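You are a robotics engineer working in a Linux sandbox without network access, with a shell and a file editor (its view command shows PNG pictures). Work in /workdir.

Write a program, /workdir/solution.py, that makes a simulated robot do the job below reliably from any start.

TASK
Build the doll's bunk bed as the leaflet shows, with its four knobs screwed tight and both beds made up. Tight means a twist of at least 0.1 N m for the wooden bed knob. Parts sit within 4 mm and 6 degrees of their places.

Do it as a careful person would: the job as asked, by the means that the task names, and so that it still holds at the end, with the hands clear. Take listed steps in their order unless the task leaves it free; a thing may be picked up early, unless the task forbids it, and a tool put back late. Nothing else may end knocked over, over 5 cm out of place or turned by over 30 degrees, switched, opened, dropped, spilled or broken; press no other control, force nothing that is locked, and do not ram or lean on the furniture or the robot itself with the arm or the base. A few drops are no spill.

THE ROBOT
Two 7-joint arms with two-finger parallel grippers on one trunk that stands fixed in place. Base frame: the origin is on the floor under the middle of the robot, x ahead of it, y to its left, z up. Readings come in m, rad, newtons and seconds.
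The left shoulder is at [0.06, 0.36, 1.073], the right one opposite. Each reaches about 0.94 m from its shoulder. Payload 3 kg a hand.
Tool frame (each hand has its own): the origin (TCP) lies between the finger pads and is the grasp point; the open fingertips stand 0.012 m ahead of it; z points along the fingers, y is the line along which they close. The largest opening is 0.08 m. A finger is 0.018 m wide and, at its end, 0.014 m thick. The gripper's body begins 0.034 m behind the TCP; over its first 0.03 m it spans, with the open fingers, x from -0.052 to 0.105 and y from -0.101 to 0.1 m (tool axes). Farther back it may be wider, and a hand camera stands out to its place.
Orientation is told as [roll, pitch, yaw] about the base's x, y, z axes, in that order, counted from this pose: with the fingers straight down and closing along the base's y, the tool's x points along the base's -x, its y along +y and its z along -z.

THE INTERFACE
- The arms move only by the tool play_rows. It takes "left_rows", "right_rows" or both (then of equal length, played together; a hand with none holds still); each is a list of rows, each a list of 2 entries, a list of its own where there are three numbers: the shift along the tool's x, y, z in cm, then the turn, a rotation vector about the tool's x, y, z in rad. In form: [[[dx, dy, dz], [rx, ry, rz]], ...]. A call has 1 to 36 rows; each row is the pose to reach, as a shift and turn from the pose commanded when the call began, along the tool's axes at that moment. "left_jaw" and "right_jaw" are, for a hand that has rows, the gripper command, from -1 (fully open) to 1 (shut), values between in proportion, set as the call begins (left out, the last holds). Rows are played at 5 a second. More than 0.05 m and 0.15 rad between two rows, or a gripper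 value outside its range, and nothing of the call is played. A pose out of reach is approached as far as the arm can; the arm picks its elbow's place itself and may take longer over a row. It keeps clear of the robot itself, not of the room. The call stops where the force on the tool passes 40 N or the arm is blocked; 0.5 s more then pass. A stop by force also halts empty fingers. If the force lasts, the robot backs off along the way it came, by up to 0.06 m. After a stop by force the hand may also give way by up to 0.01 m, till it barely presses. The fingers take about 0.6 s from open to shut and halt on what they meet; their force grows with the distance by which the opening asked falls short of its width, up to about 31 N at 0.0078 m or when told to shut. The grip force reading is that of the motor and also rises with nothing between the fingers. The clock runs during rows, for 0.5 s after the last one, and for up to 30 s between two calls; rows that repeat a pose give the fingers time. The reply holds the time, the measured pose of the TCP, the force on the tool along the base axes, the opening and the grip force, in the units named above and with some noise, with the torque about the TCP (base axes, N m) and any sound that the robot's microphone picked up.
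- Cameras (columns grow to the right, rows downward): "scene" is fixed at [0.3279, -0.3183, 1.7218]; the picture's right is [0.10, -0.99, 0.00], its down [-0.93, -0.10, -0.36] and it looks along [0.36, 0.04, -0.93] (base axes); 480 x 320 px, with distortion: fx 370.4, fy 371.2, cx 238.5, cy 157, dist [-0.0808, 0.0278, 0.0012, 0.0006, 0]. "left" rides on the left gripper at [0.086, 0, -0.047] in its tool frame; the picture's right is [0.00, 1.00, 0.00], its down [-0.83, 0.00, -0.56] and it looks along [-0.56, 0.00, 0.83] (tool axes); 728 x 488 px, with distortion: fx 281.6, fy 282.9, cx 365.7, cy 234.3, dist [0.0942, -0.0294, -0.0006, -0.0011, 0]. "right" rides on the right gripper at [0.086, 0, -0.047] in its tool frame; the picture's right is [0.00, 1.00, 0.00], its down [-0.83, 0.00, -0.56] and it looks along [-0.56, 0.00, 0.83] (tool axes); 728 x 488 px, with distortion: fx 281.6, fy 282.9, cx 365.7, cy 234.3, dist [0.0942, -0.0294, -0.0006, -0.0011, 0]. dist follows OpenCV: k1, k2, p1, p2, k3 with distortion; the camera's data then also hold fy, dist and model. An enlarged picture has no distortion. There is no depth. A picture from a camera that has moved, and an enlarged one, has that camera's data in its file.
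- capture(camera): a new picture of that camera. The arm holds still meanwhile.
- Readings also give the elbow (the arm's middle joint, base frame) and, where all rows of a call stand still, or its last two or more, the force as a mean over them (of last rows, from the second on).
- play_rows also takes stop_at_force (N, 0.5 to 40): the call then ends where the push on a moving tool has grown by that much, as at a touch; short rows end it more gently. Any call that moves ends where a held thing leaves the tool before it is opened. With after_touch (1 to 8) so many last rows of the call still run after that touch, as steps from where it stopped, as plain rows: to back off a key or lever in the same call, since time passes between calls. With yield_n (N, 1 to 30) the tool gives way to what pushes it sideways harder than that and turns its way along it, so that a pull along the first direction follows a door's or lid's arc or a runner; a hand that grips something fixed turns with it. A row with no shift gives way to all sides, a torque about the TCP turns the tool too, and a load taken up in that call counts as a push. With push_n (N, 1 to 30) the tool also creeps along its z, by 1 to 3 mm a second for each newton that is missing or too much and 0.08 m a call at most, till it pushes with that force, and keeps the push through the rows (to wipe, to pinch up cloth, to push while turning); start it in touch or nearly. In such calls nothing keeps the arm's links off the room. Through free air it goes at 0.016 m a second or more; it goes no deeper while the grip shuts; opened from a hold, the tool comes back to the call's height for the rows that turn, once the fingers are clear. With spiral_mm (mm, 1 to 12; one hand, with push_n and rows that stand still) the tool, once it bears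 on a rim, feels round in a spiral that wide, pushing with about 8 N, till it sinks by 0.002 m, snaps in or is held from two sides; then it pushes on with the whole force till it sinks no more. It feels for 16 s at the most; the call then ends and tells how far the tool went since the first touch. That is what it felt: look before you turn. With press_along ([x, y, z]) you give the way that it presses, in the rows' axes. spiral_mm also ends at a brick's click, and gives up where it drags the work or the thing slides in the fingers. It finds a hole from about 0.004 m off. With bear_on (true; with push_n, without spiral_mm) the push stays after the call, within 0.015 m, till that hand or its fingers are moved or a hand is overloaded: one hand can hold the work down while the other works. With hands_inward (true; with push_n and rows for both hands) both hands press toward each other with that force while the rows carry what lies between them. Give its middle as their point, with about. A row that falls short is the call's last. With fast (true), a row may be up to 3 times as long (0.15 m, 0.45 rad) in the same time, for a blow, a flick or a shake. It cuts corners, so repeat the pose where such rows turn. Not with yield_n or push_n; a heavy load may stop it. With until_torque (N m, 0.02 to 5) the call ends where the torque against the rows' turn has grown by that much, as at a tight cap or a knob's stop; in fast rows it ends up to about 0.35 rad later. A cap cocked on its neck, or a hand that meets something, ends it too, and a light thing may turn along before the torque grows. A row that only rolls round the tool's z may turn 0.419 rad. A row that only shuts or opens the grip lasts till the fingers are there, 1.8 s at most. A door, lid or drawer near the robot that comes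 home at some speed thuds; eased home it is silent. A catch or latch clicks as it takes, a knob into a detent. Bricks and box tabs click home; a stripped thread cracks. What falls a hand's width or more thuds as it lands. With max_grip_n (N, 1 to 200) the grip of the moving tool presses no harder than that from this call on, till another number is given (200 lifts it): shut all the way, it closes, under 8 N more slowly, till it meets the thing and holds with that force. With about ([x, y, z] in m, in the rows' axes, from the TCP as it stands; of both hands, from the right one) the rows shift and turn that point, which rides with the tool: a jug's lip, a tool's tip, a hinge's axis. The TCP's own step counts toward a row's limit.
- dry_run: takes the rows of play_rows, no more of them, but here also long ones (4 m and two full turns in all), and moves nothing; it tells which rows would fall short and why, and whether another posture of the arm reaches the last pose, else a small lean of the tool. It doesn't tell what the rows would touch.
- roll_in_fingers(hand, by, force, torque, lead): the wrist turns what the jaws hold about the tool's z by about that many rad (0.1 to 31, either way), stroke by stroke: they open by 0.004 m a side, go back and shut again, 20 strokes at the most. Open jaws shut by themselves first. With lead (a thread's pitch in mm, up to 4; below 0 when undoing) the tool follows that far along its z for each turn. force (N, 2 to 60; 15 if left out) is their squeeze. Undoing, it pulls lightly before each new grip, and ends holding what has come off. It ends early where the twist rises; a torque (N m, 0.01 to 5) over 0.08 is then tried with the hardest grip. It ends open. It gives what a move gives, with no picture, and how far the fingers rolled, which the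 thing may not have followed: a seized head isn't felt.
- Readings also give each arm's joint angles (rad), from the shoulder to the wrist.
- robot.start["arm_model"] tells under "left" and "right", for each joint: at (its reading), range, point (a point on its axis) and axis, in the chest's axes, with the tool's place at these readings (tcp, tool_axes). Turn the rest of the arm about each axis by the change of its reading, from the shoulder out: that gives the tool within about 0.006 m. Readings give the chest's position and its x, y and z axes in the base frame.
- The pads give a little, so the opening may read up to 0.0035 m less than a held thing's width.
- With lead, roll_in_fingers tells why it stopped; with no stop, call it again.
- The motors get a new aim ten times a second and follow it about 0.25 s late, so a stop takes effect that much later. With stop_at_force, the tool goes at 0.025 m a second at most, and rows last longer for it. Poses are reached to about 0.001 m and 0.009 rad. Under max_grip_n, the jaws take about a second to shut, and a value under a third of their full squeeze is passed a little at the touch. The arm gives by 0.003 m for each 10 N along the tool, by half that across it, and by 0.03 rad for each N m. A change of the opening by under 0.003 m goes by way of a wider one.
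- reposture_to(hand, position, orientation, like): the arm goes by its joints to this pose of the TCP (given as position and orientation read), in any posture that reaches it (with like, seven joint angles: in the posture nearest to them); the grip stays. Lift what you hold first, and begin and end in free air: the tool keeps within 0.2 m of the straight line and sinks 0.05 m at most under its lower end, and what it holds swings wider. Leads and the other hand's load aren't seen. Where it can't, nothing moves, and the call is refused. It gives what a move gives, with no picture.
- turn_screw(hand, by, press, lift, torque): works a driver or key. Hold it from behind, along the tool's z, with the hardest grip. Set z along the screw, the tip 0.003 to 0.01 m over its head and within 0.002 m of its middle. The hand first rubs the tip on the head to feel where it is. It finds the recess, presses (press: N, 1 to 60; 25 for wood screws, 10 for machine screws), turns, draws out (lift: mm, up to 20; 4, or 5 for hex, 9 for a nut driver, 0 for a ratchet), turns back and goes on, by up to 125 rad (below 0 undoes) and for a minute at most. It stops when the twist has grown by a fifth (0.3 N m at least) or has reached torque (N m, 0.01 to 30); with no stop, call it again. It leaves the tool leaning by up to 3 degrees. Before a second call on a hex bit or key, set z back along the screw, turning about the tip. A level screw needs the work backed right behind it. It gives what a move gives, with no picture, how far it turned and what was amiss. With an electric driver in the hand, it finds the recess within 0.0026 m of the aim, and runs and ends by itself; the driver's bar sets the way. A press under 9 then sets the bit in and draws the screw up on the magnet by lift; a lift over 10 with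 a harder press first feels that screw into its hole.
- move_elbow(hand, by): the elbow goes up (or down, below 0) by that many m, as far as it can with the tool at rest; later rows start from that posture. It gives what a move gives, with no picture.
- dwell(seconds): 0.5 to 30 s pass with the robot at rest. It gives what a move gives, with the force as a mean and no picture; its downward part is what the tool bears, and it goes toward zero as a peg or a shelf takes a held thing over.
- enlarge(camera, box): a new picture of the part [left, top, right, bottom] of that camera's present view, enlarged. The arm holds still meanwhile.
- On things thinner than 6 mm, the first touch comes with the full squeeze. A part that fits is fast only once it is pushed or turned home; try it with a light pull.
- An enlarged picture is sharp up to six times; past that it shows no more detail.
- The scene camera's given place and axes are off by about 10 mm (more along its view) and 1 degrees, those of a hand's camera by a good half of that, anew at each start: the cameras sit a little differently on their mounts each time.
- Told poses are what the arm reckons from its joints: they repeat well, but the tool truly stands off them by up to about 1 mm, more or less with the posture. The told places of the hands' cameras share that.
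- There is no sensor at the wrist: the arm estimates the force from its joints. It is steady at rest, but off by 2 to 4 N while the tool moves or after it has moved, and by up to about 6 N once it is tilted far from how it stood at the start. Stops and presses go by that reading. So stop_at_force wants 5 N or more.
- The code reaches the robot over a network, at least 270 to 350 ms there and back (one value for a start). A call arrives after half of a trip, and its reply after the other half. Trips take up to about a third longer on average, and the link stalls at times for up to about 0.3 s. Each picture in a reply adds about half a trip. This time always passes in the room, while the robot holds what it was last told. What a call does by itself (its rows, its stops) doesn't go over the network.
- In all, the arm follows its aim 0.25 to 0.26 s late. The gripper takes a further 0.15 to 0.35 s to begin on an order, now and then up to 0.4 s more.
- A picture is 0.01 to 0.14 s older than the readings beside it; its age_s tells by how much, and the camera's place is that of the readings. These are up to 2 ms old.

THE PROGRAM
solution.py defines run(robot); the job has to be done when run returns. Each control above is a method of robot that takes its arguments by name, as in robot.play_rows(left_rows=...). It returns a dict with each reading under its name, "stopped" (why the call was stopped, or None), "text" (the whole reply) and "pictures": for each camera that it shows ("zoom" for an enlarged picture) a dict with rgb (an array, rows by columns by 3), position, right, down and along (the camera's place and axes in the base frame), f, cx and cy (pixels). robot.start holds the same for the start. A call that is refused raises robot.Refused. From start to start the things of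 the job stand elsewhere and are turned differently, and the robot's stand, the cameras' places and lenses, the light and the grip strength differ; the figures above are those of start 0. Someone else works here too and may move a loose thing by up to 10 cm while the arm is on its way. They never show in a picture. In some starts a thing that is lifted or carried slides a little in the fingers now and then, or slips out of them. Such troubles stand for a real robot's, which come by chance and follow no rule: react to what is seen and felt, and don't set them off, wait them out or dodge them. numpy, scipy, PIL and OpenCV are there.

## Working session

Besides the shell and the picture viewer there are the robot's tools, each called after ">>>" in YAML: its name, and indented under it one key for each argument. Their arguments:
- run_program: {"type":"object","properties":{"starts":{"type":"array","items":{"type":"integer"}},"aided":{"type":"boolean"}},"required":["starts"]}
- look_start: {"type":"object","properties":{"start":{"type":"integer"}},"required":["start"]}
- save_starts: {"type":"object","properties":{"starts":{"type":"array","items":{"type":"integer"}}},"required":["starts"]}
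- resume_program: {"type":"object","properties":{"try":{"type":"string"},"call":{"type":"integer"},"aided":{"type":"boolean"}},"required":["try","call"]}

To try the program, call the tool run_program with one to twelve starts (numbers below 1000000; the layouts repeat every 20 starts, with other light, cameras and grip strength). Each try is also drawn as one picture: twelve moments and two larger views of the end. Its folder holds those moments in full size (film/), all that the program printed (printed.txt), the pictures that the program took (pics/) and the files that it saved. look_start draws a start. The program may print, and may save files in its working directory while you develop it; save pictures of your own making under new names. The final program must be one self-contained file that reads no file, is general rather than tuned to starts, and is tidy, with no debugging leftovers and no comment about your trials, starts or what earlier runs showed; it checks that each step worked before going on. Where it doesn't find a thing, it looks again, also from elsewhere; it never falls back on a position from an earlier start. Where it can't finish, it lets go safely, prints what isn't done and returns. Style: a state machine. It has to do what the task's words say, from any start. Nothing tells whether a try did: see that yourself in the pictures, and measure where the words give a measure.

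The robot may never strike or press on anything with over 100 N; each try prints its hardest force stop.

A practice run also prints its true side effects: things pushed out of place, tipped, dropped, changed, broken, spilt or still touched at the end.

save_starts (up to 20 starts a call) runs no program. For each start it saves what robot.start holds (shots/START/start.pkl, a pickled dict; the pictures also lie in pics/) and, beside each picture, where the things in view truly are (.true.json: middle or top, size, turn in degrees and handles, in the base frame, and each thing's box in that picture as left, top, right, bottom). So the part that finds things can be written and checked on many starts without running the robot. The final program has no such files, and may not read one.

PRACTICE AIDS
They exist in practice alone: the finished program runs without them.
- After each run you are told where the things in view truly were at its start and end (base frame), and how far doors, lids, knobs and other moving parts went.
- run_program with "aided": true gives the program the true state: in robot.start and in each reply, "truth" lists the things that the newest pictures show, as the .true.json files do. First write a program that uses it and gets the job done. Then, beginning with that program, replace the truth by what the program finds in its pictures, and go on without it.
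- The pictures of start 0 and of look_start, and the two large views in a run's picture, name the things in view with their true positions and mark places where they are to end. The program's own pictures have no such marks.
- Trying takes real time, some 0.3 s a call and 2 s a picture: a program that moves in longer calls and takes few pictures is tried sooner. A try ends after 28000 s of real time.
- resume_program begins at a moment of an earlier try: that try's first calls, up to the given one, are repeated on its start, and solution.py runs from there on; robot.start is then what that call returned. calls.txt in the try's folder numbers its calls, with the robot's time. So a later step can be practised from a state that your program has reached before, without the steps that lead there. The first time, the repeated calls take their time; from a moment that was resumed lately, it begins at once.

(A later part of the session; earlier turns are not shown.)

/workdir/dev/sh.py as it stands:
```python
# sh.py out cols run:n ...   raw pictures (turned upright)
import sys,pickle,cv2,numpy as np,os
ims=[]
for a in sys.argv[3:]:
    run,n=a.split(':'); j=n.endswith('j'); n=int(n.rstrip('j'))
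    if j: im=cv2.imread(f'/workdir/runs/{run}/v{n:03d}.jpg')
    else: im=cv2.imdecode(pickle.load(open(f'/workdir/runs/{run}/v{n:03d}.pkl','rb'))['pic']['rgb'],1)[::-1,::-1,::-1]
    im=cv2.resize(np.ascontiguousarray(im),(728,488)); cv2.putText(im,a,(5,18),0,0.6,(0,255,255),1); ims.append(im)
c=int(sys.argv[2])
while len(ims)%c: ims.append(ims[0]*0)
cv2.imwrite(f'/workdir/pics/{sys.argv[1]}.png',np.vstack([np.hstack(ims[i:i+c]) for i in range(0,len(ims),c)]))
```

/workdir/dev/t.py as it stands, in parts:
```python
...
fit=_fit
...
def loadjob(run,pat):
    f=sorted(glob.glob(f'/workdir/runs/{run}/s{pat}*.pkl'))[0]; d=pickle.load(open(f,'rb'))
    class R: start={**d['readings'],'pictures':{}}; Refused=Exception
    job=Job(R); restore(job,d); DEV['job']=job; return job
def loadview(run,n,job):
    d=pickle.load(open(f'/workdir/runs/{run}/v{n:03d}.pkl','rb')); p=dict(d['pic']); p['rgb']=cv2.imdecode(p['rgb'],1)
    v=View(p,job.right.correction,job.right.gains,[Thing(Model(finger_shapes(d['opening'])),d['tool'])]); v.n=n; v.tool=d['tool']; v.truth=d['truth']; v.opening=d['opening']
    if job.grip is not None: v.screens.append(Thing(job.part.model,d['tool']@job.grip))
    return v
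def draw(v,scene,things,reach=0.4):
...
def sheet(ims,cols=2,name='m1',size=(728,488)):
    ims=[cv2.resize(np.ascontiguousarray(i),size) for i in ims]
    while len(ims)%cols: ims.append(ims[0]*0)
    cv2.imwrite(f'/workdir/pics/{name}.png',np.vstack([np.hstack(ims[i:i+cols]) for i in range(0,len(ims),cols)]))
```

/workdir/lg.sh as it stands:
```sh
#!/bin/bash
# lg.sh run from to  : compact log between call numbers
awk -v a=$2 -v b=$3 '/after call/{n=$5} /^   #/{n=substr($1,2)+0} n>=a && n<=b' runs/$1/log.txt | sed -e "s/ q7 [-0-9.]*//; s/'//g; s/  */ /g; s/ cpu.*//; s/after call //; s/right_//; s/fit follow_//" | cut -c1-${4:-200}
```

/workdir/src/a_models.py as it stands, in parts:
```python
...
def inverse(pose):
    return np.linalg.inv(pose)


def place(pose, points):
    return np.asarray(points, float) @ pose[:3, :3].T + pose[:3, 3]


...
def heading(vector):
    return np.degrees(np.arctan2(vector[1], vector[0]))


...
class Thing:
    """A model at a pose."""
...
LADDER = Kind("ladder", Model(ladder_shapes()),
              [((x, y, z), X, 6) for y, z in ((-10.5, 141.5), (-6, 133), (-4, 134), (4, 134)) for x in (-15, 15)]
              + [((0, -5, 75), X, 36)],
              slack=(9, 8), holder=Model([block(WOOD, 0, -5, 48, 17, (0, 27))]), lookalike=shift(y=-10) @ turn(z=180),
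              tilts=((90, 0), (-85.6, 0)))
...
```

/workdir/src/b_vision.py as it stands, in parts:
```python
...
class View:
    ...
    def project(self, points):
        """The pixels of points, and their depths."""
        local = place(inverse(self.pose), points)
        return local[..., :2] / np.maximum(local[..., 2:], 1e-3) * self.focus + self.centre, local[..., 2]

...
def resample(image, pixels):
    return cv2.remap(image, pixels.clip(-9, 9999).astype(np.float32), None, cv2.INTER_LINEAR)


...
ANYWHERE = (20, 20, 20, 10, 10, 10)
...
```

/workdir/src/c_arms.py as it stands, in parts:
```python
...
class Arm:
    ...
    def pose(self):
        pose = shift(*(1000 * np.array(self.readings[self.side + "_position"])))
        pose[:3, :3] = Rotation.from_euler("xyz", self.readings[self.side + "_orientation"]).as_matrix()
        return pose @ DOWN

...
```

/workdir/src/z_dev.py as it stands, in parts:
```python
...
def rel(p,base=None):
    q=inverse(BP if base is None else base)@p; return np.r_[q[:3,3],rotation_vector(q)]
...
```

View /workdir/pics/m1.png

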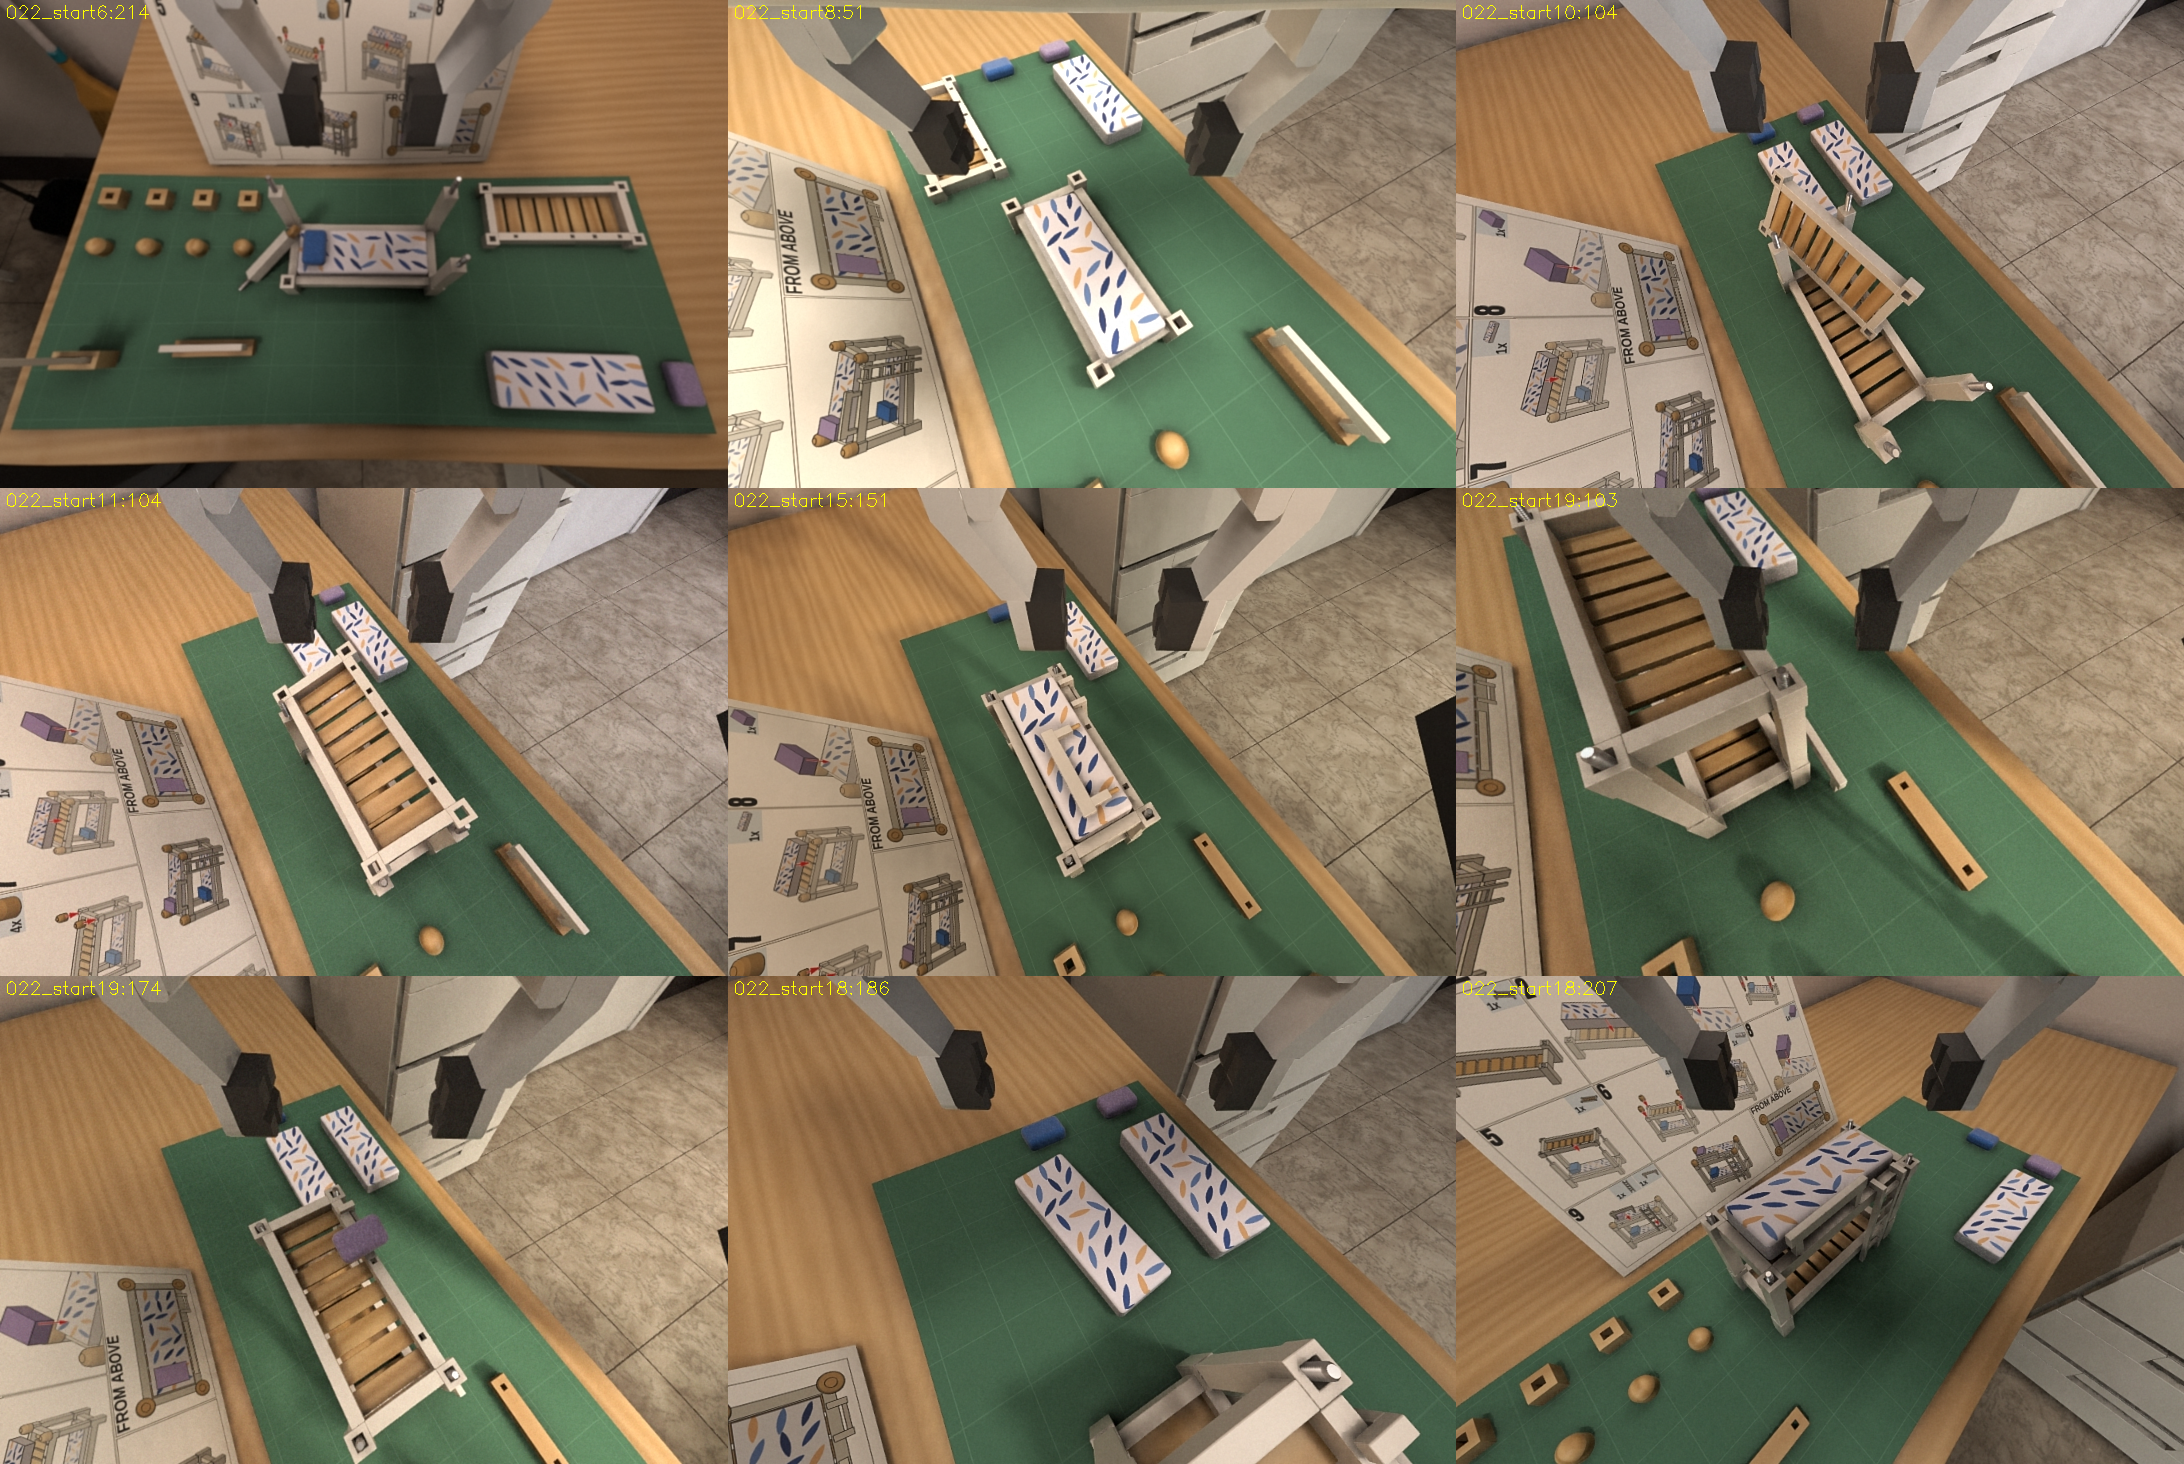

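```bash
cd /workdir && ./lg.sh 022_start13 125 186 210 | grep -v "^ part [^l]\|^ bed lower" | head -90
```

```text
 #125 t=274.9 r 1 {} [-323.6 -91.1 171.1] wr -46 w 28.1 g 0.0 F [-0.7, -2.8, -0.1] Tz 0.11 
== survey 125 step ladder/9
 #126 t=277.2 r 7 {} [-228.9 -10.4 301.3] wr -35 w 28.1 g 0.0 F [-2.0, -1.1, 0.0] Tz 0.15 
 #128 t=280.3 r 8 {} [ 1.6 -10.5 302.1] wr -12 w 28.1 g 0.0 F [0.1, 0.5, 1.2] Tz 0.18 
 #130 t=283.1 r 7 {} [191.2 -12.2 301.3] wr 1 w 28.1 g 0.1 F [0.2, -0.6, -0.4] Tz 0.06 
 #132 t=287.7 r 16 {} [-335.5 -85.1 251.6] wr -138 w 28.1 g 0.0 F [0.0, -2.5, 1.2] Tz 0.21 
 #134 t=292.5 r 17 {} [-301.7 -112.8 251.9] wr -28 w 28.1 g 0.0 F [-1.9, -1.4, 0.3] Tz 0.11 
 #136 t=297.4 r 17 {} [-285.1 -74.2 251.2] wr 79 w 28.1 g 0.1 F [-0.5, -1.6, 0.6] Tz 0.1 
 match ladder 0.21 0.32 [-317.5 -82.9 7.4 2.5 126.1 126.1]
 match ladder 0.29 0.41 [-317.5 -83.5 -2.6 -85.6 2.7 -2.9]
 part ladder v[127, 129, 131, 133, 135, 137] sup 0.80 [-309.4 -85.8 26.1 -97.3 0. -0.4] moved [ 0. -0. 0. 0. -0. -0.]
 match knob 0.8 0.92 [-339.6 45.6 -0.6 0. 0. 11.6]
 match knob 0.71 0.9 [-278.8 45.7 -0.6 0. 0. 12.9]
== choose 137 step ladder/9
== approach 137 step ladder/10
 #138 t=323.1 r 19 {jaw: -0.12} [-309.8 -8. 75.6] wr -45 w 45.2 g 0.1 F [-1.0, -2.6, -1.4] Tz 0.09 
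 part ladder v[139] sup 0.91 [-308.8 -86.9 26.1 -97.3 -0.1 -0.3] moved [ 0.5 0.1 -1.1 0. -0.1 -0. ]
== grasp 139 step ladder/10
 #140 t=325.0 r 1 {} [-308.2 -9.5 65.8] wr -44 w 45.2 g 0.1 F [-1.7, -1.7, 2.0] Tz 0.21 
 #141 t=327.9 r 10 {stop_at_force: 8.0} [-308.9 -10.5 26.9] wr -44 w 45.2 g 0.1 F [-0.3, -1.7, 0.2] Tz 0.12 
 #142 t=329.6 r 1 {max_grip_n: 200, jaw: 1.0} [-309. -10.6 26.9] wr -44 w 35.1 g 39.8 F [0.3, -1.7, -0.6] Tz 0.05 
 #143 t=331.3 r 4 {} [-308.9 -11.1 56.4] wr -44 w 35.1 g 40.5 F [-0.9, -2.8, 0.1] Tz 0.12 
== carry 143 step ladder/10
 #144 t=337.9 r 28 {} [224.6 38.8 20.9] wr -135 w 35.1 g 40.1 F [-0.2, -1.8, 0.1] Tz 0.24 
== align 144 step ladder/10
 TRUE held bunk ladder off in tool [-1.4 -0.3 -1. ] tilt 86 yaw 180.0
 held ladder v[145] sup 0.88 [ 172. 90.8 5.6 -40.3 96.4 -104.1] slid [-0.6 -0.2 -0.8] [ 0. 0.3 -0.2]
== seat 145 step ladder/10
 #146 t=342.3 r 4 {stop_at_force: 6} [225.1 40.7 14.1] wr -136 w 35.1 g 40.0 F [-1.6, -1.0, -1.2] Tz 0.11 stopped in row 4 (right hand): the force on the tool changed by as much as was asked; the commanded pose
== release 146 step ladder/10
 #147 t=343.8 r 1 {jaw: -0.1} [225.2 40.7 14.1] wr -136 w 44.1 g 0.1 F [-0.9, -1.4, -0.9] Tz 0.15 
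 #148 t=345.7 r 5 {} [225.1 40.5 53.5] wr -136 w 44.1 g 0.1 F [-0.2, -2.5, 0.6] Tz 0.14 
== survey 148 step ladder/10
 #149 t=351.6 r 25 {} [192.1 -11.7 300.6] wr 1 w 44.1 g 0.1 F [0.1, -0.7, 1.7] Tz 0.08 
 #151 t=354.4 r 7 {} [ 1.7 -11.5 301.5] wr -12 w 44.1 g 0.1 F [-0.5, -1.4, 0.0] Tz -0.11 
 #153 t=357.5 r 8 {} [-229.5 -10.3 300.7] wr -35 w 44.1 g 0.0 F [-1.0, -3.2, 0.2] Tz -0.1 
 #155 t=363.0 r 20 {} [198.1 57.2 160.2] wr -123 w 44.1 g 0.0 F [-0.5, -5.0, -0.3] Tz 0.04 
 #157 t=368.3 r 19 {} [220.9 17.7 159.9] wr 0 w 44.1 g 0.0 F [-0.3, -1.3, -0.1] Tz 0.09 
 #159 t=373.5 r 19 {} [243.8 58.5 159.1] wr 119 w 44.1 g 0.0 F [-1.6, -2.7, -0.7] Tz 0.22 
 match ladder 0.46 0.53 [174.6 92.8 7.4 85. 34.8 34.8]
 match ladder 0.77 0.82 [ 173.8 93.5 -2.6 -39.5 96.7 -104.5]
 part ladder v[150, 152, 154, 156, 158, 160] sup 0.82 [ 173.8 93.5 -2.6 -39.6 96.7 -104.5] moved [ 0. 0. 0. 0. -0. 0.]
== choose 160 step ladder/10
== approach 160 step ladder/9
 #161 t=387.7 r 22 {jaw: 0.62} [258.9 8.1 99.2] wr -29 w 15.1 g 0.0 F [-0.7, -0.3, -0.9] Tz 0.12 
 #162 t=392.0 r 17 {jaw: 0.62} [270.8 -26.4 59.2] wr -130 w 15.1 g 0.0 F [0.1, -0.5, -0.6] Tz 0.22 
 part ladder v[163] sup 0.83 [ 172.5 93.4 -2.6 -39.5 96.7 -104.5] moved [ 1. -0.1 -0.9 0. 0. -0. ]
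== grasp 163 step ladder/9
 #164 t=393.7 r 1 {} [268.3 -25.5 49.7] wr -130 w 15.1 g 0.0 F [-1.4, -1.2, 2.0] Tz 0.11 
 #165 t=396.5 r 10 {stop_at_force: 8.0} [264. -20.8 19.3] wr -131 w 15.1 g 0.0 F [1.6, -3.5, 1.4] Tz 0.26 
 #166 t=398.0 r 1 {max_grip_n: 200, jaw: 1.0} [264.3 -21.2 19. ] wr -131 w 5.2 g 39.9 F [0.1, -2.7, -0.9] Tz 0.05 
 #167 t=399.6 r 4 {} [264.5 -21.8 48.9] wr -131 w 5.2 g 40.1 F [0.7, -2.4, -2.4] Tz 0.08 
== carry 167 step ladder/9
 #168 t=406.9 r 32 {} [ 68.8 -55.1 161.9] wr -5 w 5.2 g 40.1 F [-1.6, -2.4, -1.5] Tz 0.22 
== align 168 step ladder/9
 TRUE held bunk ladder off in tool [-4.4 0.8 0.7] tilt 4 yaw -45.0
 held ladder v[169] sup 0.95 [ 54. -38.2 15.4 2.3 0.2 -0. ] slid [-3. -0.8 2.4] [ 0.1 -2.2 0. ]
 bed upper frame v[169] sup 0.96 [ 1.8 29.1 114.8 0. 0. 0.1] moved [ 0.6 -0.9 0.4 0. 0. -0. ]
 #170 t=409.2 r 3 {} [ 69.9 -22. 162. ] wr -7 w 5.2 g 39.8 F [-1.7, -4.6, -1.8] Tz 0.25 
== seat 170 step ladder/9
 #171 t=411.3 r 7 {stop_at_force: 6} [ 69. -21.8 153.5] wr -7 w 5.2 g 40.3 F [0.0, -4.3, 0.1] Tz 0.41 stopped in row 6 (right hand): the force on the tool changed by as much as was asked; the commanded pose now
 #172 t=414.1 r 10 {push_n: 9} [ 69. -22.1 153.1] wr -7 w 5.2 g 39.9 F [0.3, -4.7, 8.0] Tz 0.51 
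 #173 t=431.2 r 10 {push_n: 9, spiral_mm: 2.5} [ 71.5 -24. 152. ] wr -5 w 5.2 g 40.3 F [-0.3, -2.2, 7.0] Tz 0.41 [the right tool went since the first touch: [0.0005, -0.0032, -0.001]]
TROUBLE the ladder does not go in
== recover 173 step ladder/9
 #174 t=433.7 r 8 {} [ 72. -23.8 299.6] wr -6 w 5.2 g 40.2 F [-2.1, -3.7, -0.8] Tz 0.2 
 #175 t=434.9 r 1 {} [ 71.6 -23.9 302.8] wr -6 w 5.2 g 40.2 F [-0.9, -3.0, -2.9] Tz 0.14 
 #176 t=438.0 r 11 {} [-228.3 -10.9 301.1] wr -35 w 5.2 g 40.2 F [-0.9, -2.7, 1.0] Tz 0.02 
 TRUE held bunk ladder off in tool [-3.3 1.5 -1.9] tilt 61 yaw -45.0
 #178 t=441.0 r 8 {} [ 1.4 -10.3 301.3] wr -13 w 5.2 g 40.2 F [-2.6, -4.0, 2.5] Tz 0.06 
 TRUE held bunk ladder off in tool [-3.6 1.5 -2.5] tilt 61 yaw -45.0
 #180 t=443.9 r 7 {} [191.4 -11. 301.1] wr 0 w 5.2 g 39.4 F [0.3, 1.1, 1.6] Tz 0.19 
 TRUE held bunk ladder off in tool [-3.7 1.3 -1.7] tilt 61 yaw -45.0
== carry 181 step ladder/9
 #182 t=447.8 r 10 {} [ 69.5 -56.5 161.4] wr -5 w 5.2 g 40.1 F [-0.6, -4.5, -0.6] Tz 0.32 
== align 182 step ladder/9
 TRUE held bunk ladder off in tool [-3.9 1. -1.9] tilt 2 yaw -45.0
 held ladder v[183] sup 0.94 [ 55.2 -41.6 15.5 1.5 0.1 0.4] slid [-2.2 -0.2 0.7] [-0.1 -1.5 0. ]
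 bed upper frame v[183] sup 0.97 [ 1.9 29.2 114.6 0. 0. 0.1] moved [-0.3 -0.7 0.2 0. 0. 0.1]
 #184 t=450.1 r 3 {} [ 69.3 -21.8 161. ] wr -7 w 5.2 g 40.2 F [0.7, -4.9, -1.3] Tz 0.41 
== seat 184 step ladder/9
 #185 t=452.3 r 7 {stop_at_force: 6} [ 69.1 -21. 152.1] wr -7 w 5.2 g 39.6 F [0.0, -3.6, 0.5] Tz 0.44 stopped in row 6 (right hand): the force on the tool changed by as much as was asked; the commanded pose now
 #186 t=455.1 r 10 {push_n: 9} [ 69.5 -21.8 151.6] wr -7 w 5.2 g 39.9 F [-1.6, -1.5, 8.9] Tz 0.1 
```

```bash
cd /workdir && ./lg.sh 022_start14 136 215 210 | grep -v "^ part [^l]\|^ bed lower" | grep -A70 "== choose" | head -75;  ./lg.sh 022_start13 187 230 170 | grep -A4 "== seat"; ls runs/022_start13/film; python dev/sh.py m1 2 022_start13:169j 022_start13:183j 022_start13:163j 022_start14:157j
```

```text
== choose 148 step ladder/10
== approach 148 step ladder/10
 #149 t=373.6 r 23 {jaw: 0.62} [207.1 59. 127.5] wr -37 w 15.0 g 0.0 F [-1.4, -0.4, -1.1] Tz -0.27 
 #150 t=378.0 r 18 {jaw: 0.62} [217.4 29.2 64.8] wr -134 w 15.0 g 0.1 F [-4.5, 1.6, -0.3] Tz -0.51 
 part ladder v[151] sup 0.85 [ 120.5 143.4 -2.8 -40.5 95.8 -103.5] moved [ 0.1 -0.1 -1.2 0. -0. 0. ]
== grasp 151 step ladder/10
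 #152 t=379.9 r 1 {} [217.4 29.9 54.7] wr -135 w 15.0 g 0.1 F [-1.3, 0.9, -1.3] Tz -0.33 
 #153 t=382.3 r 8 {stop_at_force: 8.0} [210.2 34.4 29. ] wr -135 w 15.0 g 0.2 F [-2.6, 1.0, -1.5] Tz -0.33 
 #154 t=383.8 r 1 {max_grip_n: 200, jaw: 1.0} [210.2 34. 28.8] wr -135 w 4.8 g 38.5 F [-1.9, 0.2, -1.3] Tz -0.29 
 #155 t=385.4 r 4 {} [210.3 34.6 58.7] wr -135 w 4.8 g 39.2 F [-1.7, 0.8, -3.8] Tz -0.23 
== carry 155 step ladder/10
 #156 t=392.9 r 32 {} [ 66. -66.2 155.1] wr -5 w 4.8 g 39.0 F [0.1, 2.0, -1.2] Tz -0.23 
== align 156 step ladder/10
 TRUE held bunk ladder off in tool [-1.3 0.4 -4.4] tilt 1 yaw -42.0
 held ladder v[157] sup 0.93 [ 49.1 -49.2 13.3 -1.2 0.5 -0.3] slid [ 1. 1.2 -2.1] [-0.4 0.8 -0. ]
 bed upper frame v[157] sup 0.97 [ -1.1 29.1 114. 0. 0. -0.4] moved [ 0.2 -0.6 -0.1 0. 0. 0. ]
 #158 t=395.1 r 3 {} [ 66.9 -31.4 155.8] wr -7 w 4.8 g 39.0 F [-1.2, 1.9, -1.5] Tz -0.28 
== seat 158 step ladder/10
 #159 t=397.3 r 7 {stop_at_force: 6} [ 67.5 -31.7 147.1] wr -6 w 4.8 g 39.1 F [1.6, 3.3, -0.9] Tz -0.1 stopped in row 7 (right hand): the force on the tool changed by as much as was asked; the commanded pose no
 #160 t=400.2 r 10 {push_n: 9} [ 68. -31. 146.9] wr -6 w 4.8 g 38.8 F [-1.2, 1.9, 7.6] Tz -0.27 
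 #161 t=417.2 r 10 {push_n: 9, spiral_mm: 2.5} [ 66. -32. 146.1] wr -7 w 4.8 g 38.6 F [-0.8, -1.4, 7.8] Tz -0.24 [the right tool went since the first touch: [-0.0021, 0.0006, -0.0008]]
TROUBLE the ladder does not go in
== recover 161 step ladder/10
 #162 t=419.7 r 8 {} [ 65.8 -31.6 292.8] wr -6 w 4.8 g 39.0 F [0.1, 2.2, -1.3] Tz -0.2 
 #163 t=420.7 r 1 {} [ 65.3 -31.6 296.8] wr -7 w 4.8 g 39.5 F [-0.3, 3.6, -2.3] Tz -0.24 
 #164 t=423.6 r 10 {} [-230.4 -11.5 300.6] wr -35 w 4.8 g 39.2 F [-1.7, -1.4, -0.3] Tz -0.26 
 TRUE held bunk ladder off in tool [-4.3 -1.2 -2. ] tilt 59 yaw -46.0
 #166 t=426.5 r 8 {} [ -1.3 -10.6 298.8] wr -12 w 4.8 g 39.4 F [-0.8, 1.4, -1.0] Tz -0.2 
 TRUE held bunk ladder off in tool [-3.9 -1.3 -2.2] tilt 59 yaw -45.0
 #168 t=429.2 r 7 {} [188.2 -12. 300.7] wr 0 w 4.8 g 38.7 F [-0.4, 0.0, 0.2] Tz -0.16 
 TRUE held bunk ladder off in tool [-4.2 -1.1 -1.8] tilt 59 yaw -45.0
== carry 169 step ladder/10
 #170 t=432.9 r 10 {} [ 67.7 -64.5 155.4] wr -4 w 4.7 g 39.2 F [0.8, 3.3, -0.2] Tz -0.17 
== align 170 step ladder/10
 TRUE held bunk ladder off in tool [-4. -1.7 -1.3] tilt 1 yaw -45.0
 held ladder v[171] sup 0.94 [ 53. -41.4 14.4 1.2 -0.4 -0.2] slid [-1.8 -0.1 0.9] [ 0. -1.2 0. ]
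 bed upper frame v[171] sup 0.99 [ -1. 29.2 114.1 0. 0. -0.7] moved [-0. -0.9 -0.1 0. 0. -0.5]
 #172 t=435.2 r 3 {} [ 67.5 -31.7 155.2] wr -7 w 4.7 g 38.7 F [1.1, 2.0, -2.3] Tz -0.06 
== seat 172 step ladder/10
 #173 t=437.2 r 6 {stop_at_force: 6} [ 67.6 -31.5 146.6] wr -7 w 4.8 g 39.3 F [0.0, 2.0, -0.5] Tz -0.1 stopped in row 6 (right hand): the force on the tool changed by as much as was asked; the commanded pose no
 #174 t=440.0 r 10 {push_n: 9} [ 67.4 -31.6 146.4] wr -7 w 4.8 g 38.8 F [0.0, 1.1, 9.4] Tz -0.2 
 #175 t=457.0 r 10 {push_n: 9, spiral_mm: 2.5} [ 69.4 -33.9 145.5] wr -6 w 4.8 g 39.1 F [0.5, 3.9, 8.3] Tz -0.13 [the right tool went since the first touch: [0.0001, -0.0028, -0.0009]]
TROUBLE the ladder does not go in
== recover 175 step ladder/10
 #176 t=459.5 r 8 {} [ 70.1 -33.6 293.9] wr -7 w 4.8 g 39.3 F [0.9, 2.0, -2.0] Tz -0.17 
 #177 t=462.4 r 10 {} [-231.1 -12.7 302. ] wr -35 w 4.8 g 39.0 F [-1.0, 2.0, 0.1] Tz -0.12 
 TRUE held bunk ladder off in tool [-4.9 -0.4 -1.5] tilt 57 yaw -45.0
 #179 t=465.3 r 8 {} [ -1.2 -12.7 301.2] wr -13 w 4.8 g 39.1 F [-0.5, 2.0, -1.4] Tz -0.22 
 TRUE held bunk ladder off in tool [-5.1 -0.7 -0.8] tilt 57 yaw -45.0
 #181 t=468.1 r 7 {} [189. -12. 301.] wr 0 w 4.8 g 38.9 F [-1.5, 0.3, -1.0] Tz -0.13 
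 TRUE held bunk ladder off in tool [-4.8 -0.4 -1.2] tilt 57 yaw -45.0
== carry 182 step ladder/10
 #183 t=471.9 r 10 {} [ 67. -65.1 155.8] wr -5 w 4.6 g 39.0 F [-0.3, 2.2, -1.7] Tz -0.28 
== align 183 step ladder/10
 TRUE held bunk ladder off in tool [-4.7 -1. -1. ] tilt 2 yaw -45.0
 held ladder v[184] sup 0.94 [ 50.6 -39.2 15.9 2. 0.4 -0.3] slid [-3.2 -0. 1.3] [-0. -2. 0.]
 bed upper frame v[184] sup 0.96 [ -0.4 29.8 114.2 0. 0. -0.1] moved [ 0.1 -0.7 0. 0. 0. 0.1]
 #185 t=474.2 r 3 {} [ 67.5 -30.5 155. ] wr -6 w 4.6 g 38.9 F [-1.4, 1.0, -1.0] Tz -0.22 
== seat 185 step ladder/10
 #186 t=476.4 r 7 {stop_at_force: 6} [ 69.1 -31.7 146.6] wr -6 w 4.6 g 39.0 F [-1.7, 2.2, -0.2] Tz -0.31 stopped in row 6 (right hand): the force on the tool changed by as much as was asked; the commanded pose 
 #187 t=479.2 r 10 {push_n: 9} [ 69.2 -31.4 146.3] wr -6 w 4.6 g 38.9 F [-1.7, 0.5, 8.7] Tz -0.2 
 #188 t=496.2 r 10 {push_n: 9, spiral_mm: 2.5} [ 71.9 -32.5 145.3] wr -5 w 4.6 g 39.3 F [-0.7, 3.3, 5.4] Tz -0.14 [the right tool went since the first touch: [0.0011, -0.0025, -0.0008]]
TROUBLE the ladder does not go in
== give_up 188 step ladder/10
GIVEUP ladder
 #189 t=500.0 r 18 {} [328.3 71.9 290.2] wr 3 w 4.6 g 39.3 F [-0.3, 1.9, -1.0] Tz -0.15 [right hand out of reach, approached as far as the arm can: row 13 (row 13: joint 1 at its end (1 is at the shoulder); sho
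 #190 t=501.2 r 4 {} [330.6 73.8 260.6] wr 3 w 4.6 g 39.6 F [-0.4, -0.1, -1.1] Tz -0.12 [right hand out of reach, approached as far as the arm can: row 1 (row 1: joint 1 at its end (1 is at the shoulder); short
TROUBLE the right hand did not arrive: it fell short
== seat 198 step ladder/9
 #199 t=492.5 r 6 {stop_at_force: 6} [ 69.5 -23.7 151. ] wr -7 w 5.2 g 40.3 F [0.6, -3.6, -0.3] Tz 0.29 stopped in row 6 (right hand): the force on the tool changed by as
 #200 t=495.4 r 10 {push_n: 9} [ 69.3 -23.6 150.9] wr -8 w 5.2 g 39.5 F [1.4, -3.5, 9.5] Tz 0.45 
 #201 t=512.5 r 10 {push_n: 9, spiral_mm: 2.5} [ 69.4 -25.1 150.1] wr -7 w 5.2 g 39.6 F [0.3, -3.2, 8.4] Tz 0.15 [the right tool went since the first touch: [-0.0011, -0.
TROUBLE the ladder does not go in
--
== seat 212 step ladder/9
 #213 t=535.6 r 6 {stop_at_force: 6} [ 69. -21.8 150.5] wr -7 w 5.2 g 40.2 F [1.3, -1.7, 1.2] Tz 0.19 stopped in row 6 (right hand): the force on the tool changed by as m
 #214 t=538.4 r 10 {push_n: 9} [ 69.1 -21.8 150.2] wr -7 w 5.2 g 40.3 F [0.5, -3.9, 8.4] Tz 0.42 
 #215 t=555.5 r 10 {push_n: 9, spiral_mm: 2.5} [ 69.9 -22.2 150.2] wr -7 w 5.2 g 39.5 F [1.1, -1.4, 7.0] Tz 0.24 [the right tool went since the first touch: [0.0002, -0.0
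TROUBLE the ladder does not go in
00_0s.png
01_27s.png
02_67s.png
03_92s.png
04_119s.png
05_151s.png
06_183s.png
07_235s.png
08_297s.png
09_388s.png
10_455s.png
11_568s.png
```

View /workdir/pics/m1.png

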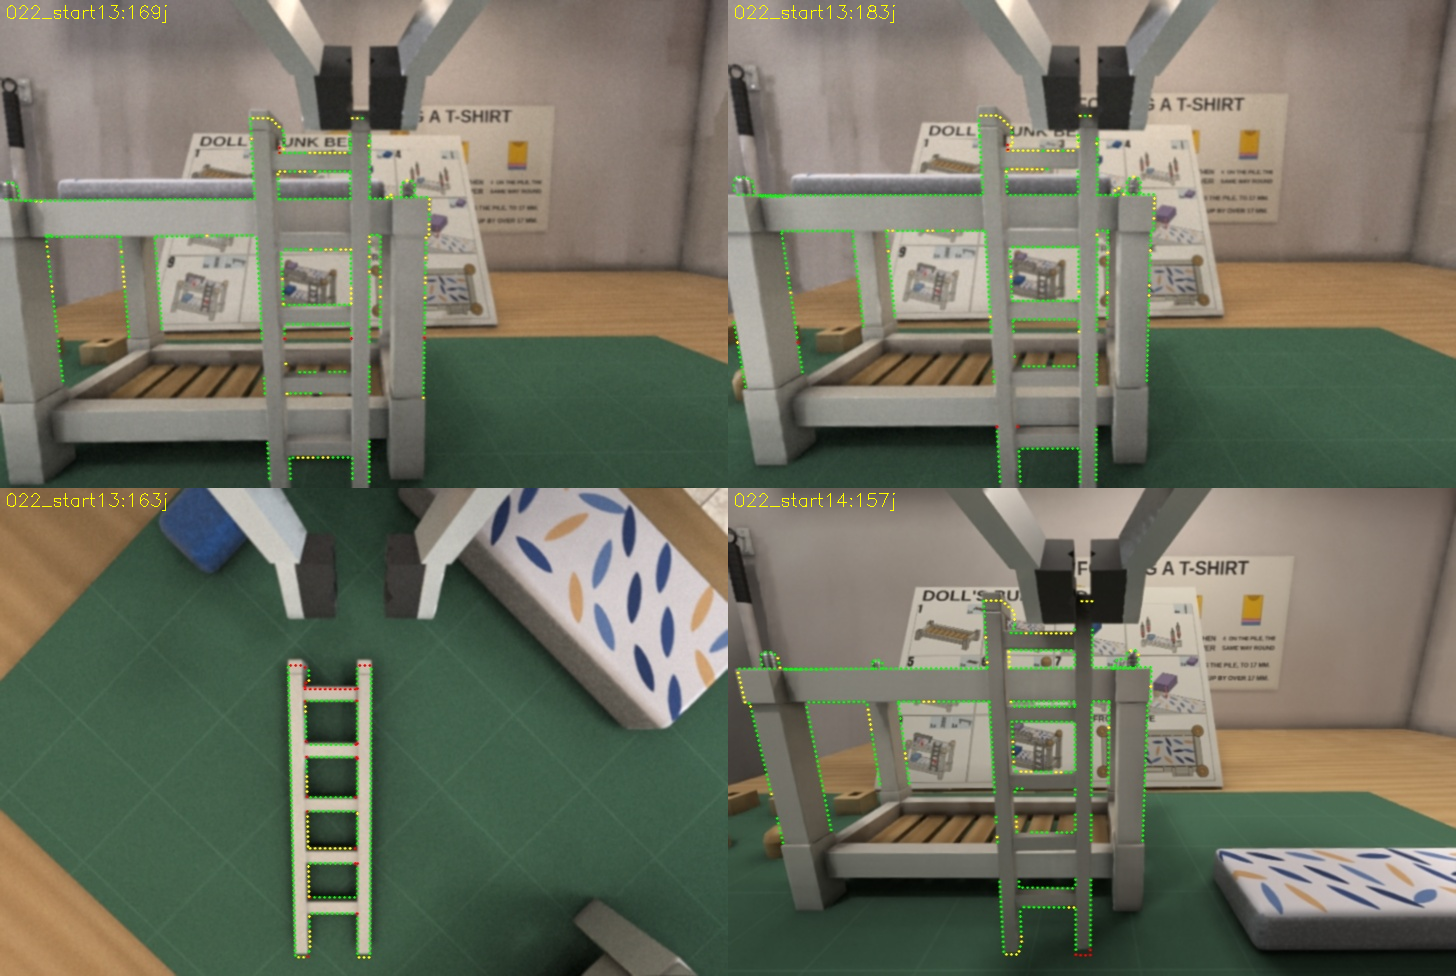

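```bash
cd /workdir && cat > /tmp/a1.py <<'E'
exec(open('/workdir/dev/t.py').read())
for run,s,ns in (('022_start13','160',(150,152,154,156,158,160,163)),('022_start14','148',(138,140,142,144,146,148,151))):
    job=loadjob(run,s); V=[loadview(run,n,job) for n in ns]
    T=V[-1].truth; T=T['things'] if isinstance(T,dict) else T
    print([x for x in T if 'ladder' in x['name']])
    p=[x for x in job.loose if x.kind is LADDER][0]
    print('est centre',place(p.pose,p.model.middle),heading(p.pose[:3,2]),rel(p.pose), job.board.pose[2,3])
    for fr in (ANYWHERE,):
        q=Thing(p.model,p.pose); s=fit(V,[t for t in job.scene if t is not p],[q],fr,4); print(s,place(q.pose,q.model.middle),rel(q.pose),rel(q.pose,p.pose))
    ims=[]
    for v in V[3:]:
        im=draw(v,job.scene,[p]); px=v.project(p.corners)[0]; px=v.size-px; c=(px.min(0)+px.max(0))/2; r=np.ptp(px,axis=0).max()/2+15
        ims.append(cv2.getRectSubPix(np.ascontiguousarray(im),(int(2*r),int(2*r)),tuple(map(float,c))))
    sheet(ims,2,'m1' if run[-1]=='3' else 'm2',(800,800))
E
python /tmp/a1.py
```

```text
[{'name': 'bunk ladder', 'centre': [0.834, -0.348, 0.732], 'size': [0.036, 0.016, 0.137], 'yaw': 180.0, 'tilt': 86, 'foot_top_z': [0.719, 0.745]}]
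est centre [ 835.39 -347.56  731.7 ] -90.52113587334422 [ 173.79   93.51   -2.56  -39.55   96.73 -104.46] 728.4349433366301
0.7996428571428572 [ 834.55 -347.32  733.1 ] [ 173.15   93.15   -1.66  -38.22   96.41 -104.06] [ 0.71 -0.91 -0.13  0.43  0.1   1.12]
[{'name': 'bunk ladder', 'centre': [0.836, -0.279, 0.732], 'size': [0.036, 0.016, 0.137], 'yaw': -179.0, 'tilt': 86, 'foot_top_z': [0.719, 0.745]}]
est centre [ 834.74 -275.79  731.42] -89.1414693339151 [ 121.42  142.64   -2.83  -40.55   95.85 -103.51] 728.1634691971867
0.8152509652509652 [ 834.79 -275.48  731.29] [ 121.22  142.88   -2.83  -39.49   96.03 -102.62] [-0.04 -0.02 -0.31 -0.11 -0.01  1.16]
```

View /workdir/pics/m1.png

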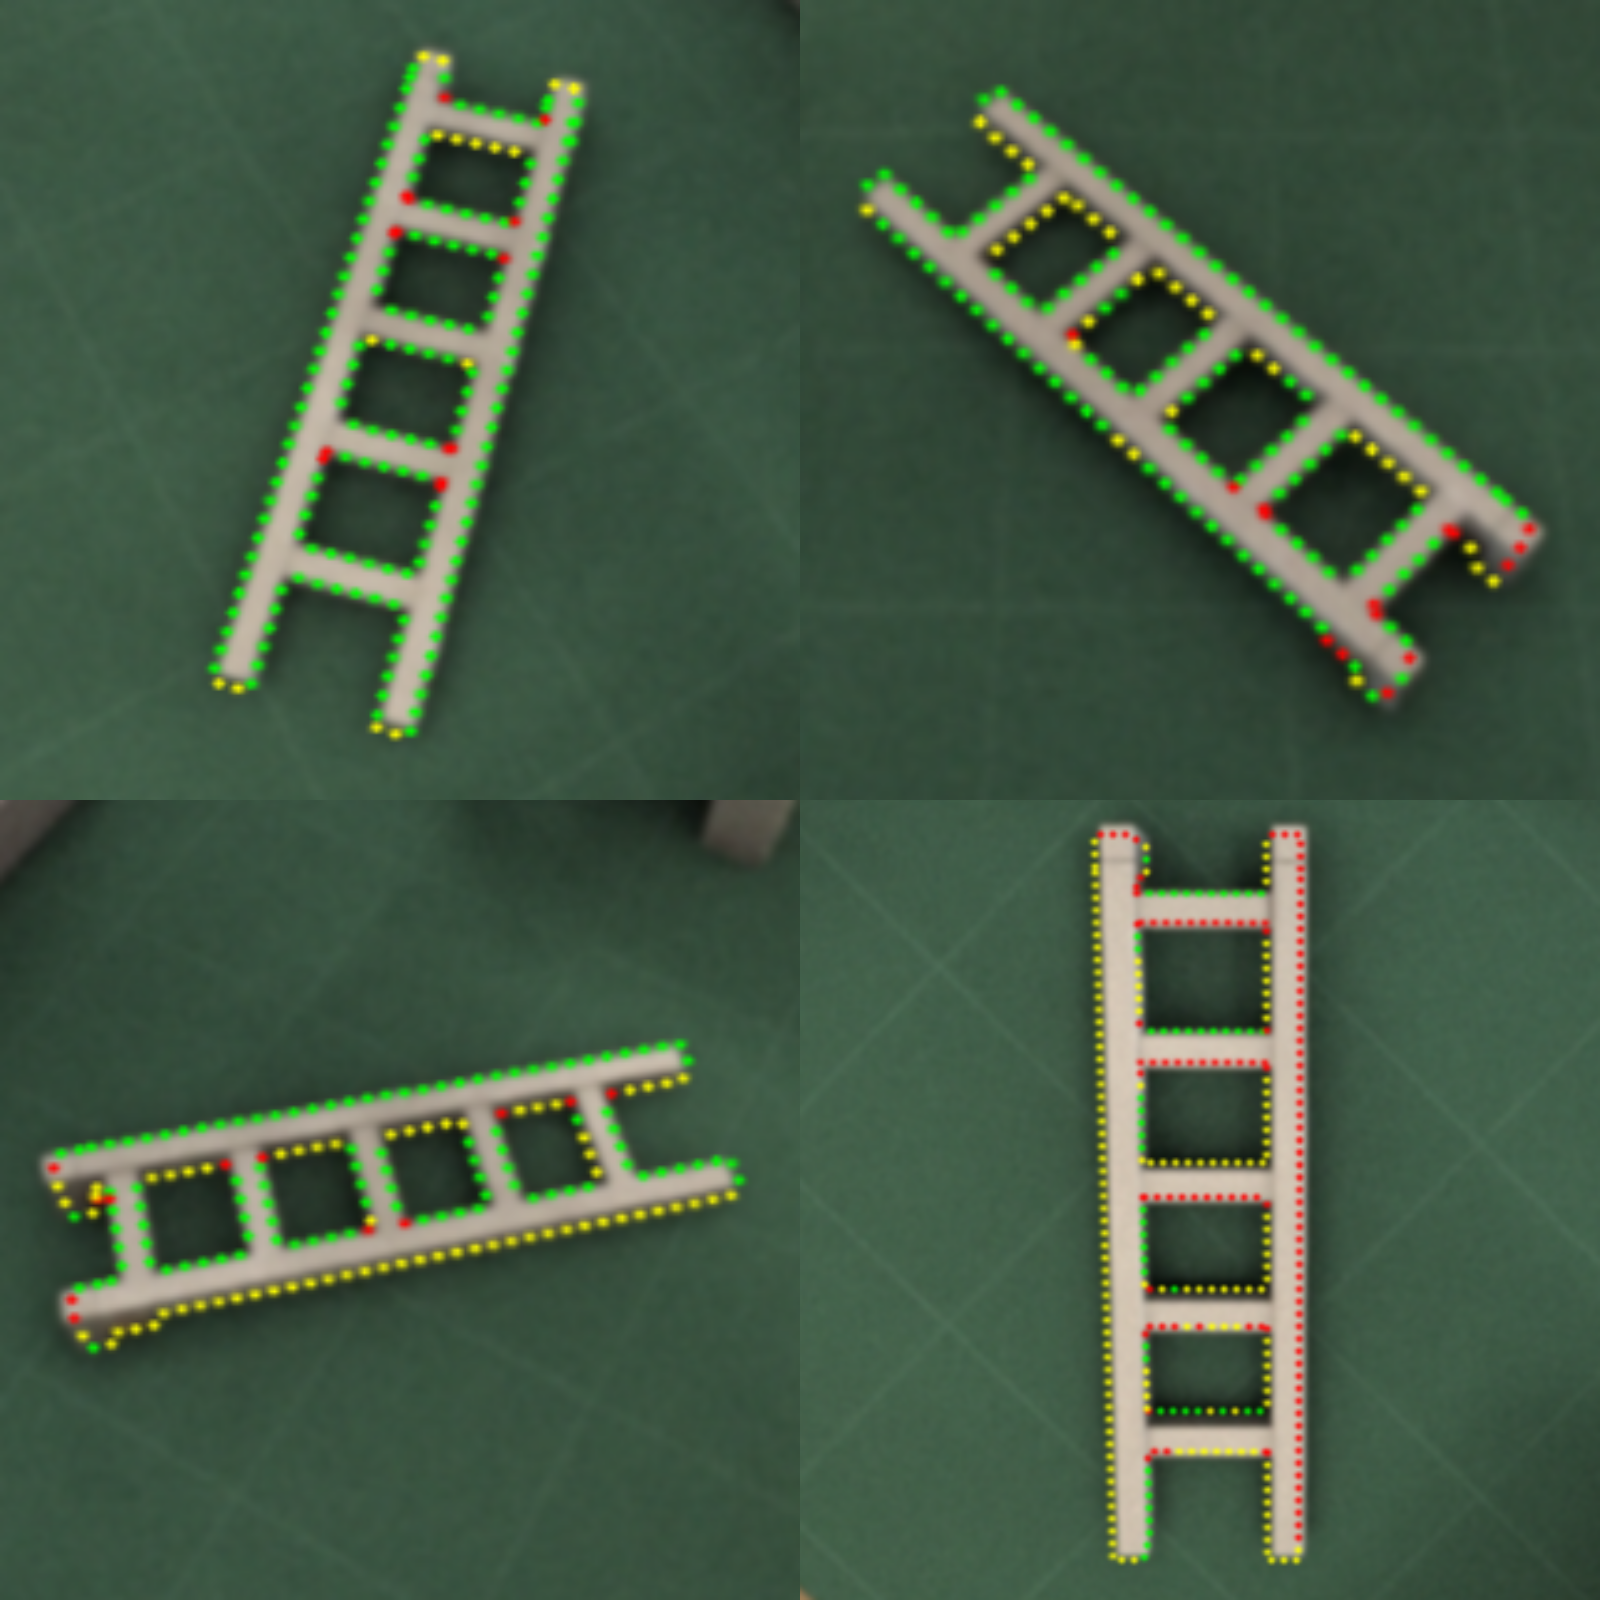

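```bash
cd /workdir && cat > /tmp/a2.py <<'E'
exec(open('/workdir/dev/t.py').read())
for run,s,ns in (('022_start13','160',(150,152,154,156,158,160,163)),('022_start14','148',(138,140,142,144,146,148,151))):
    job=loadjob(run,s); V=[loadview(run,n,job) for n in ns]
    p=[x for x in job.loose if x.kind is LADDER][0]; sc=[t for t in job.scene if t is not p]
    q=Thing(p.model,p.pose); fit(V[-1:],sc,[q],(5,5,0,0,0,3),4); v=V[-1]
    print('eye',place(inverse(q.pose),v.pose[:3,3]))
    def prof(P,t):
        g=resample(v.rgb,v.project(place(q.pose,P))[0][None])[0][:,0]; d=np.gradient(g)
        from scipy.signal import find_peaks
        pk=find_peaks(np.abs(d),height=0.25*np.abs(d).max(),distance=15)[0]; return [(round(t[i],1),int(np.sign(d[i]))) for i in pk]
    z=np.arange(-10,150,0.1)
    print('mid',prof(np.c_[0*z,0*z-7.5,z],z))
    for x in(-15,15): print('stile',prof(np.c_[0*z+x,0*z-8,z],z))
    x=np.arange(-30,30,0.1)
    for zz in (10,60,110,134): print('across',zz,prof(np.c_[x,0*x-8,0*x+zz],x))
E
python /tmp/a2.py | sed 's/np.float64//g'
```

```text
eye [  14.87 -142.06  118.52]
mid [((21.8), 1), ((28.0), -1), ((30.4), -1), ((46.8), 1), ((53.0), -1), ((54.6), -1), ((72.1), 1), ((78.2), -1), ((96.6), 1), ((103.3), -1), ((121.8), 1), ((127.8), -1)]
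stile [((-9.8), 1), ((1.7), 1), ((139.5), -1)]
stile [((-9.8), 1), ((1.6), 1), ((133.8), 1), ((139.5), -1)]
across 10 [((-18.1), 1), ((-12.1), -1), ((11.8), 1), ((17.9), -1)]
across 60 [((-18.2), 1), ((-12.2), -1), ((11.7), 1), ((18.3), -1)]
across 110 [((-18.1), 1), ((-12.6), -1), ((-10.7), -1), ((11.9), 1), ((18.1), -1)]
across 134 [((-18.1), 1), ((-12.0), -1), ((-9.4), -1), ((11.8), 1), ((17.8), -1)]
eye [  18.92 -151.19  124.11]
mid [((22.3), 1), ((28.2), -1), ((47.2), 1), ((52.7), -1), ((71.9), 1), ((77.8), -1), ((96.7), 1), ((103.2), -1), ((121.7), 1), ((127.7), -1)]
stile [((-2.2), -1), ((1.4), 1), ((139.3), -1), ((147.4), 1)]
stile [((1.6), 1), ((133.2), -1), ((139.7), -1)]
across 10 [((-25.9), -1), ((-18.2), 1), ((-11.7), -1), ((12.0), 1), ((18.1), -1)]
across 60 [((-18.0), 1), ((-12.4), -1), ((-10.7), -1), ((11.9), 1), ((18.1), -1)]
across 110 [((-18.0), 1), ((-12.1), -1), ((11.9), 1), ((18.2), -1)]
across 134 [((-17.9), 1), ((-12.4), -1), ((-9.1), -1), ((12.0), 1), ((18.3), -1)]
```

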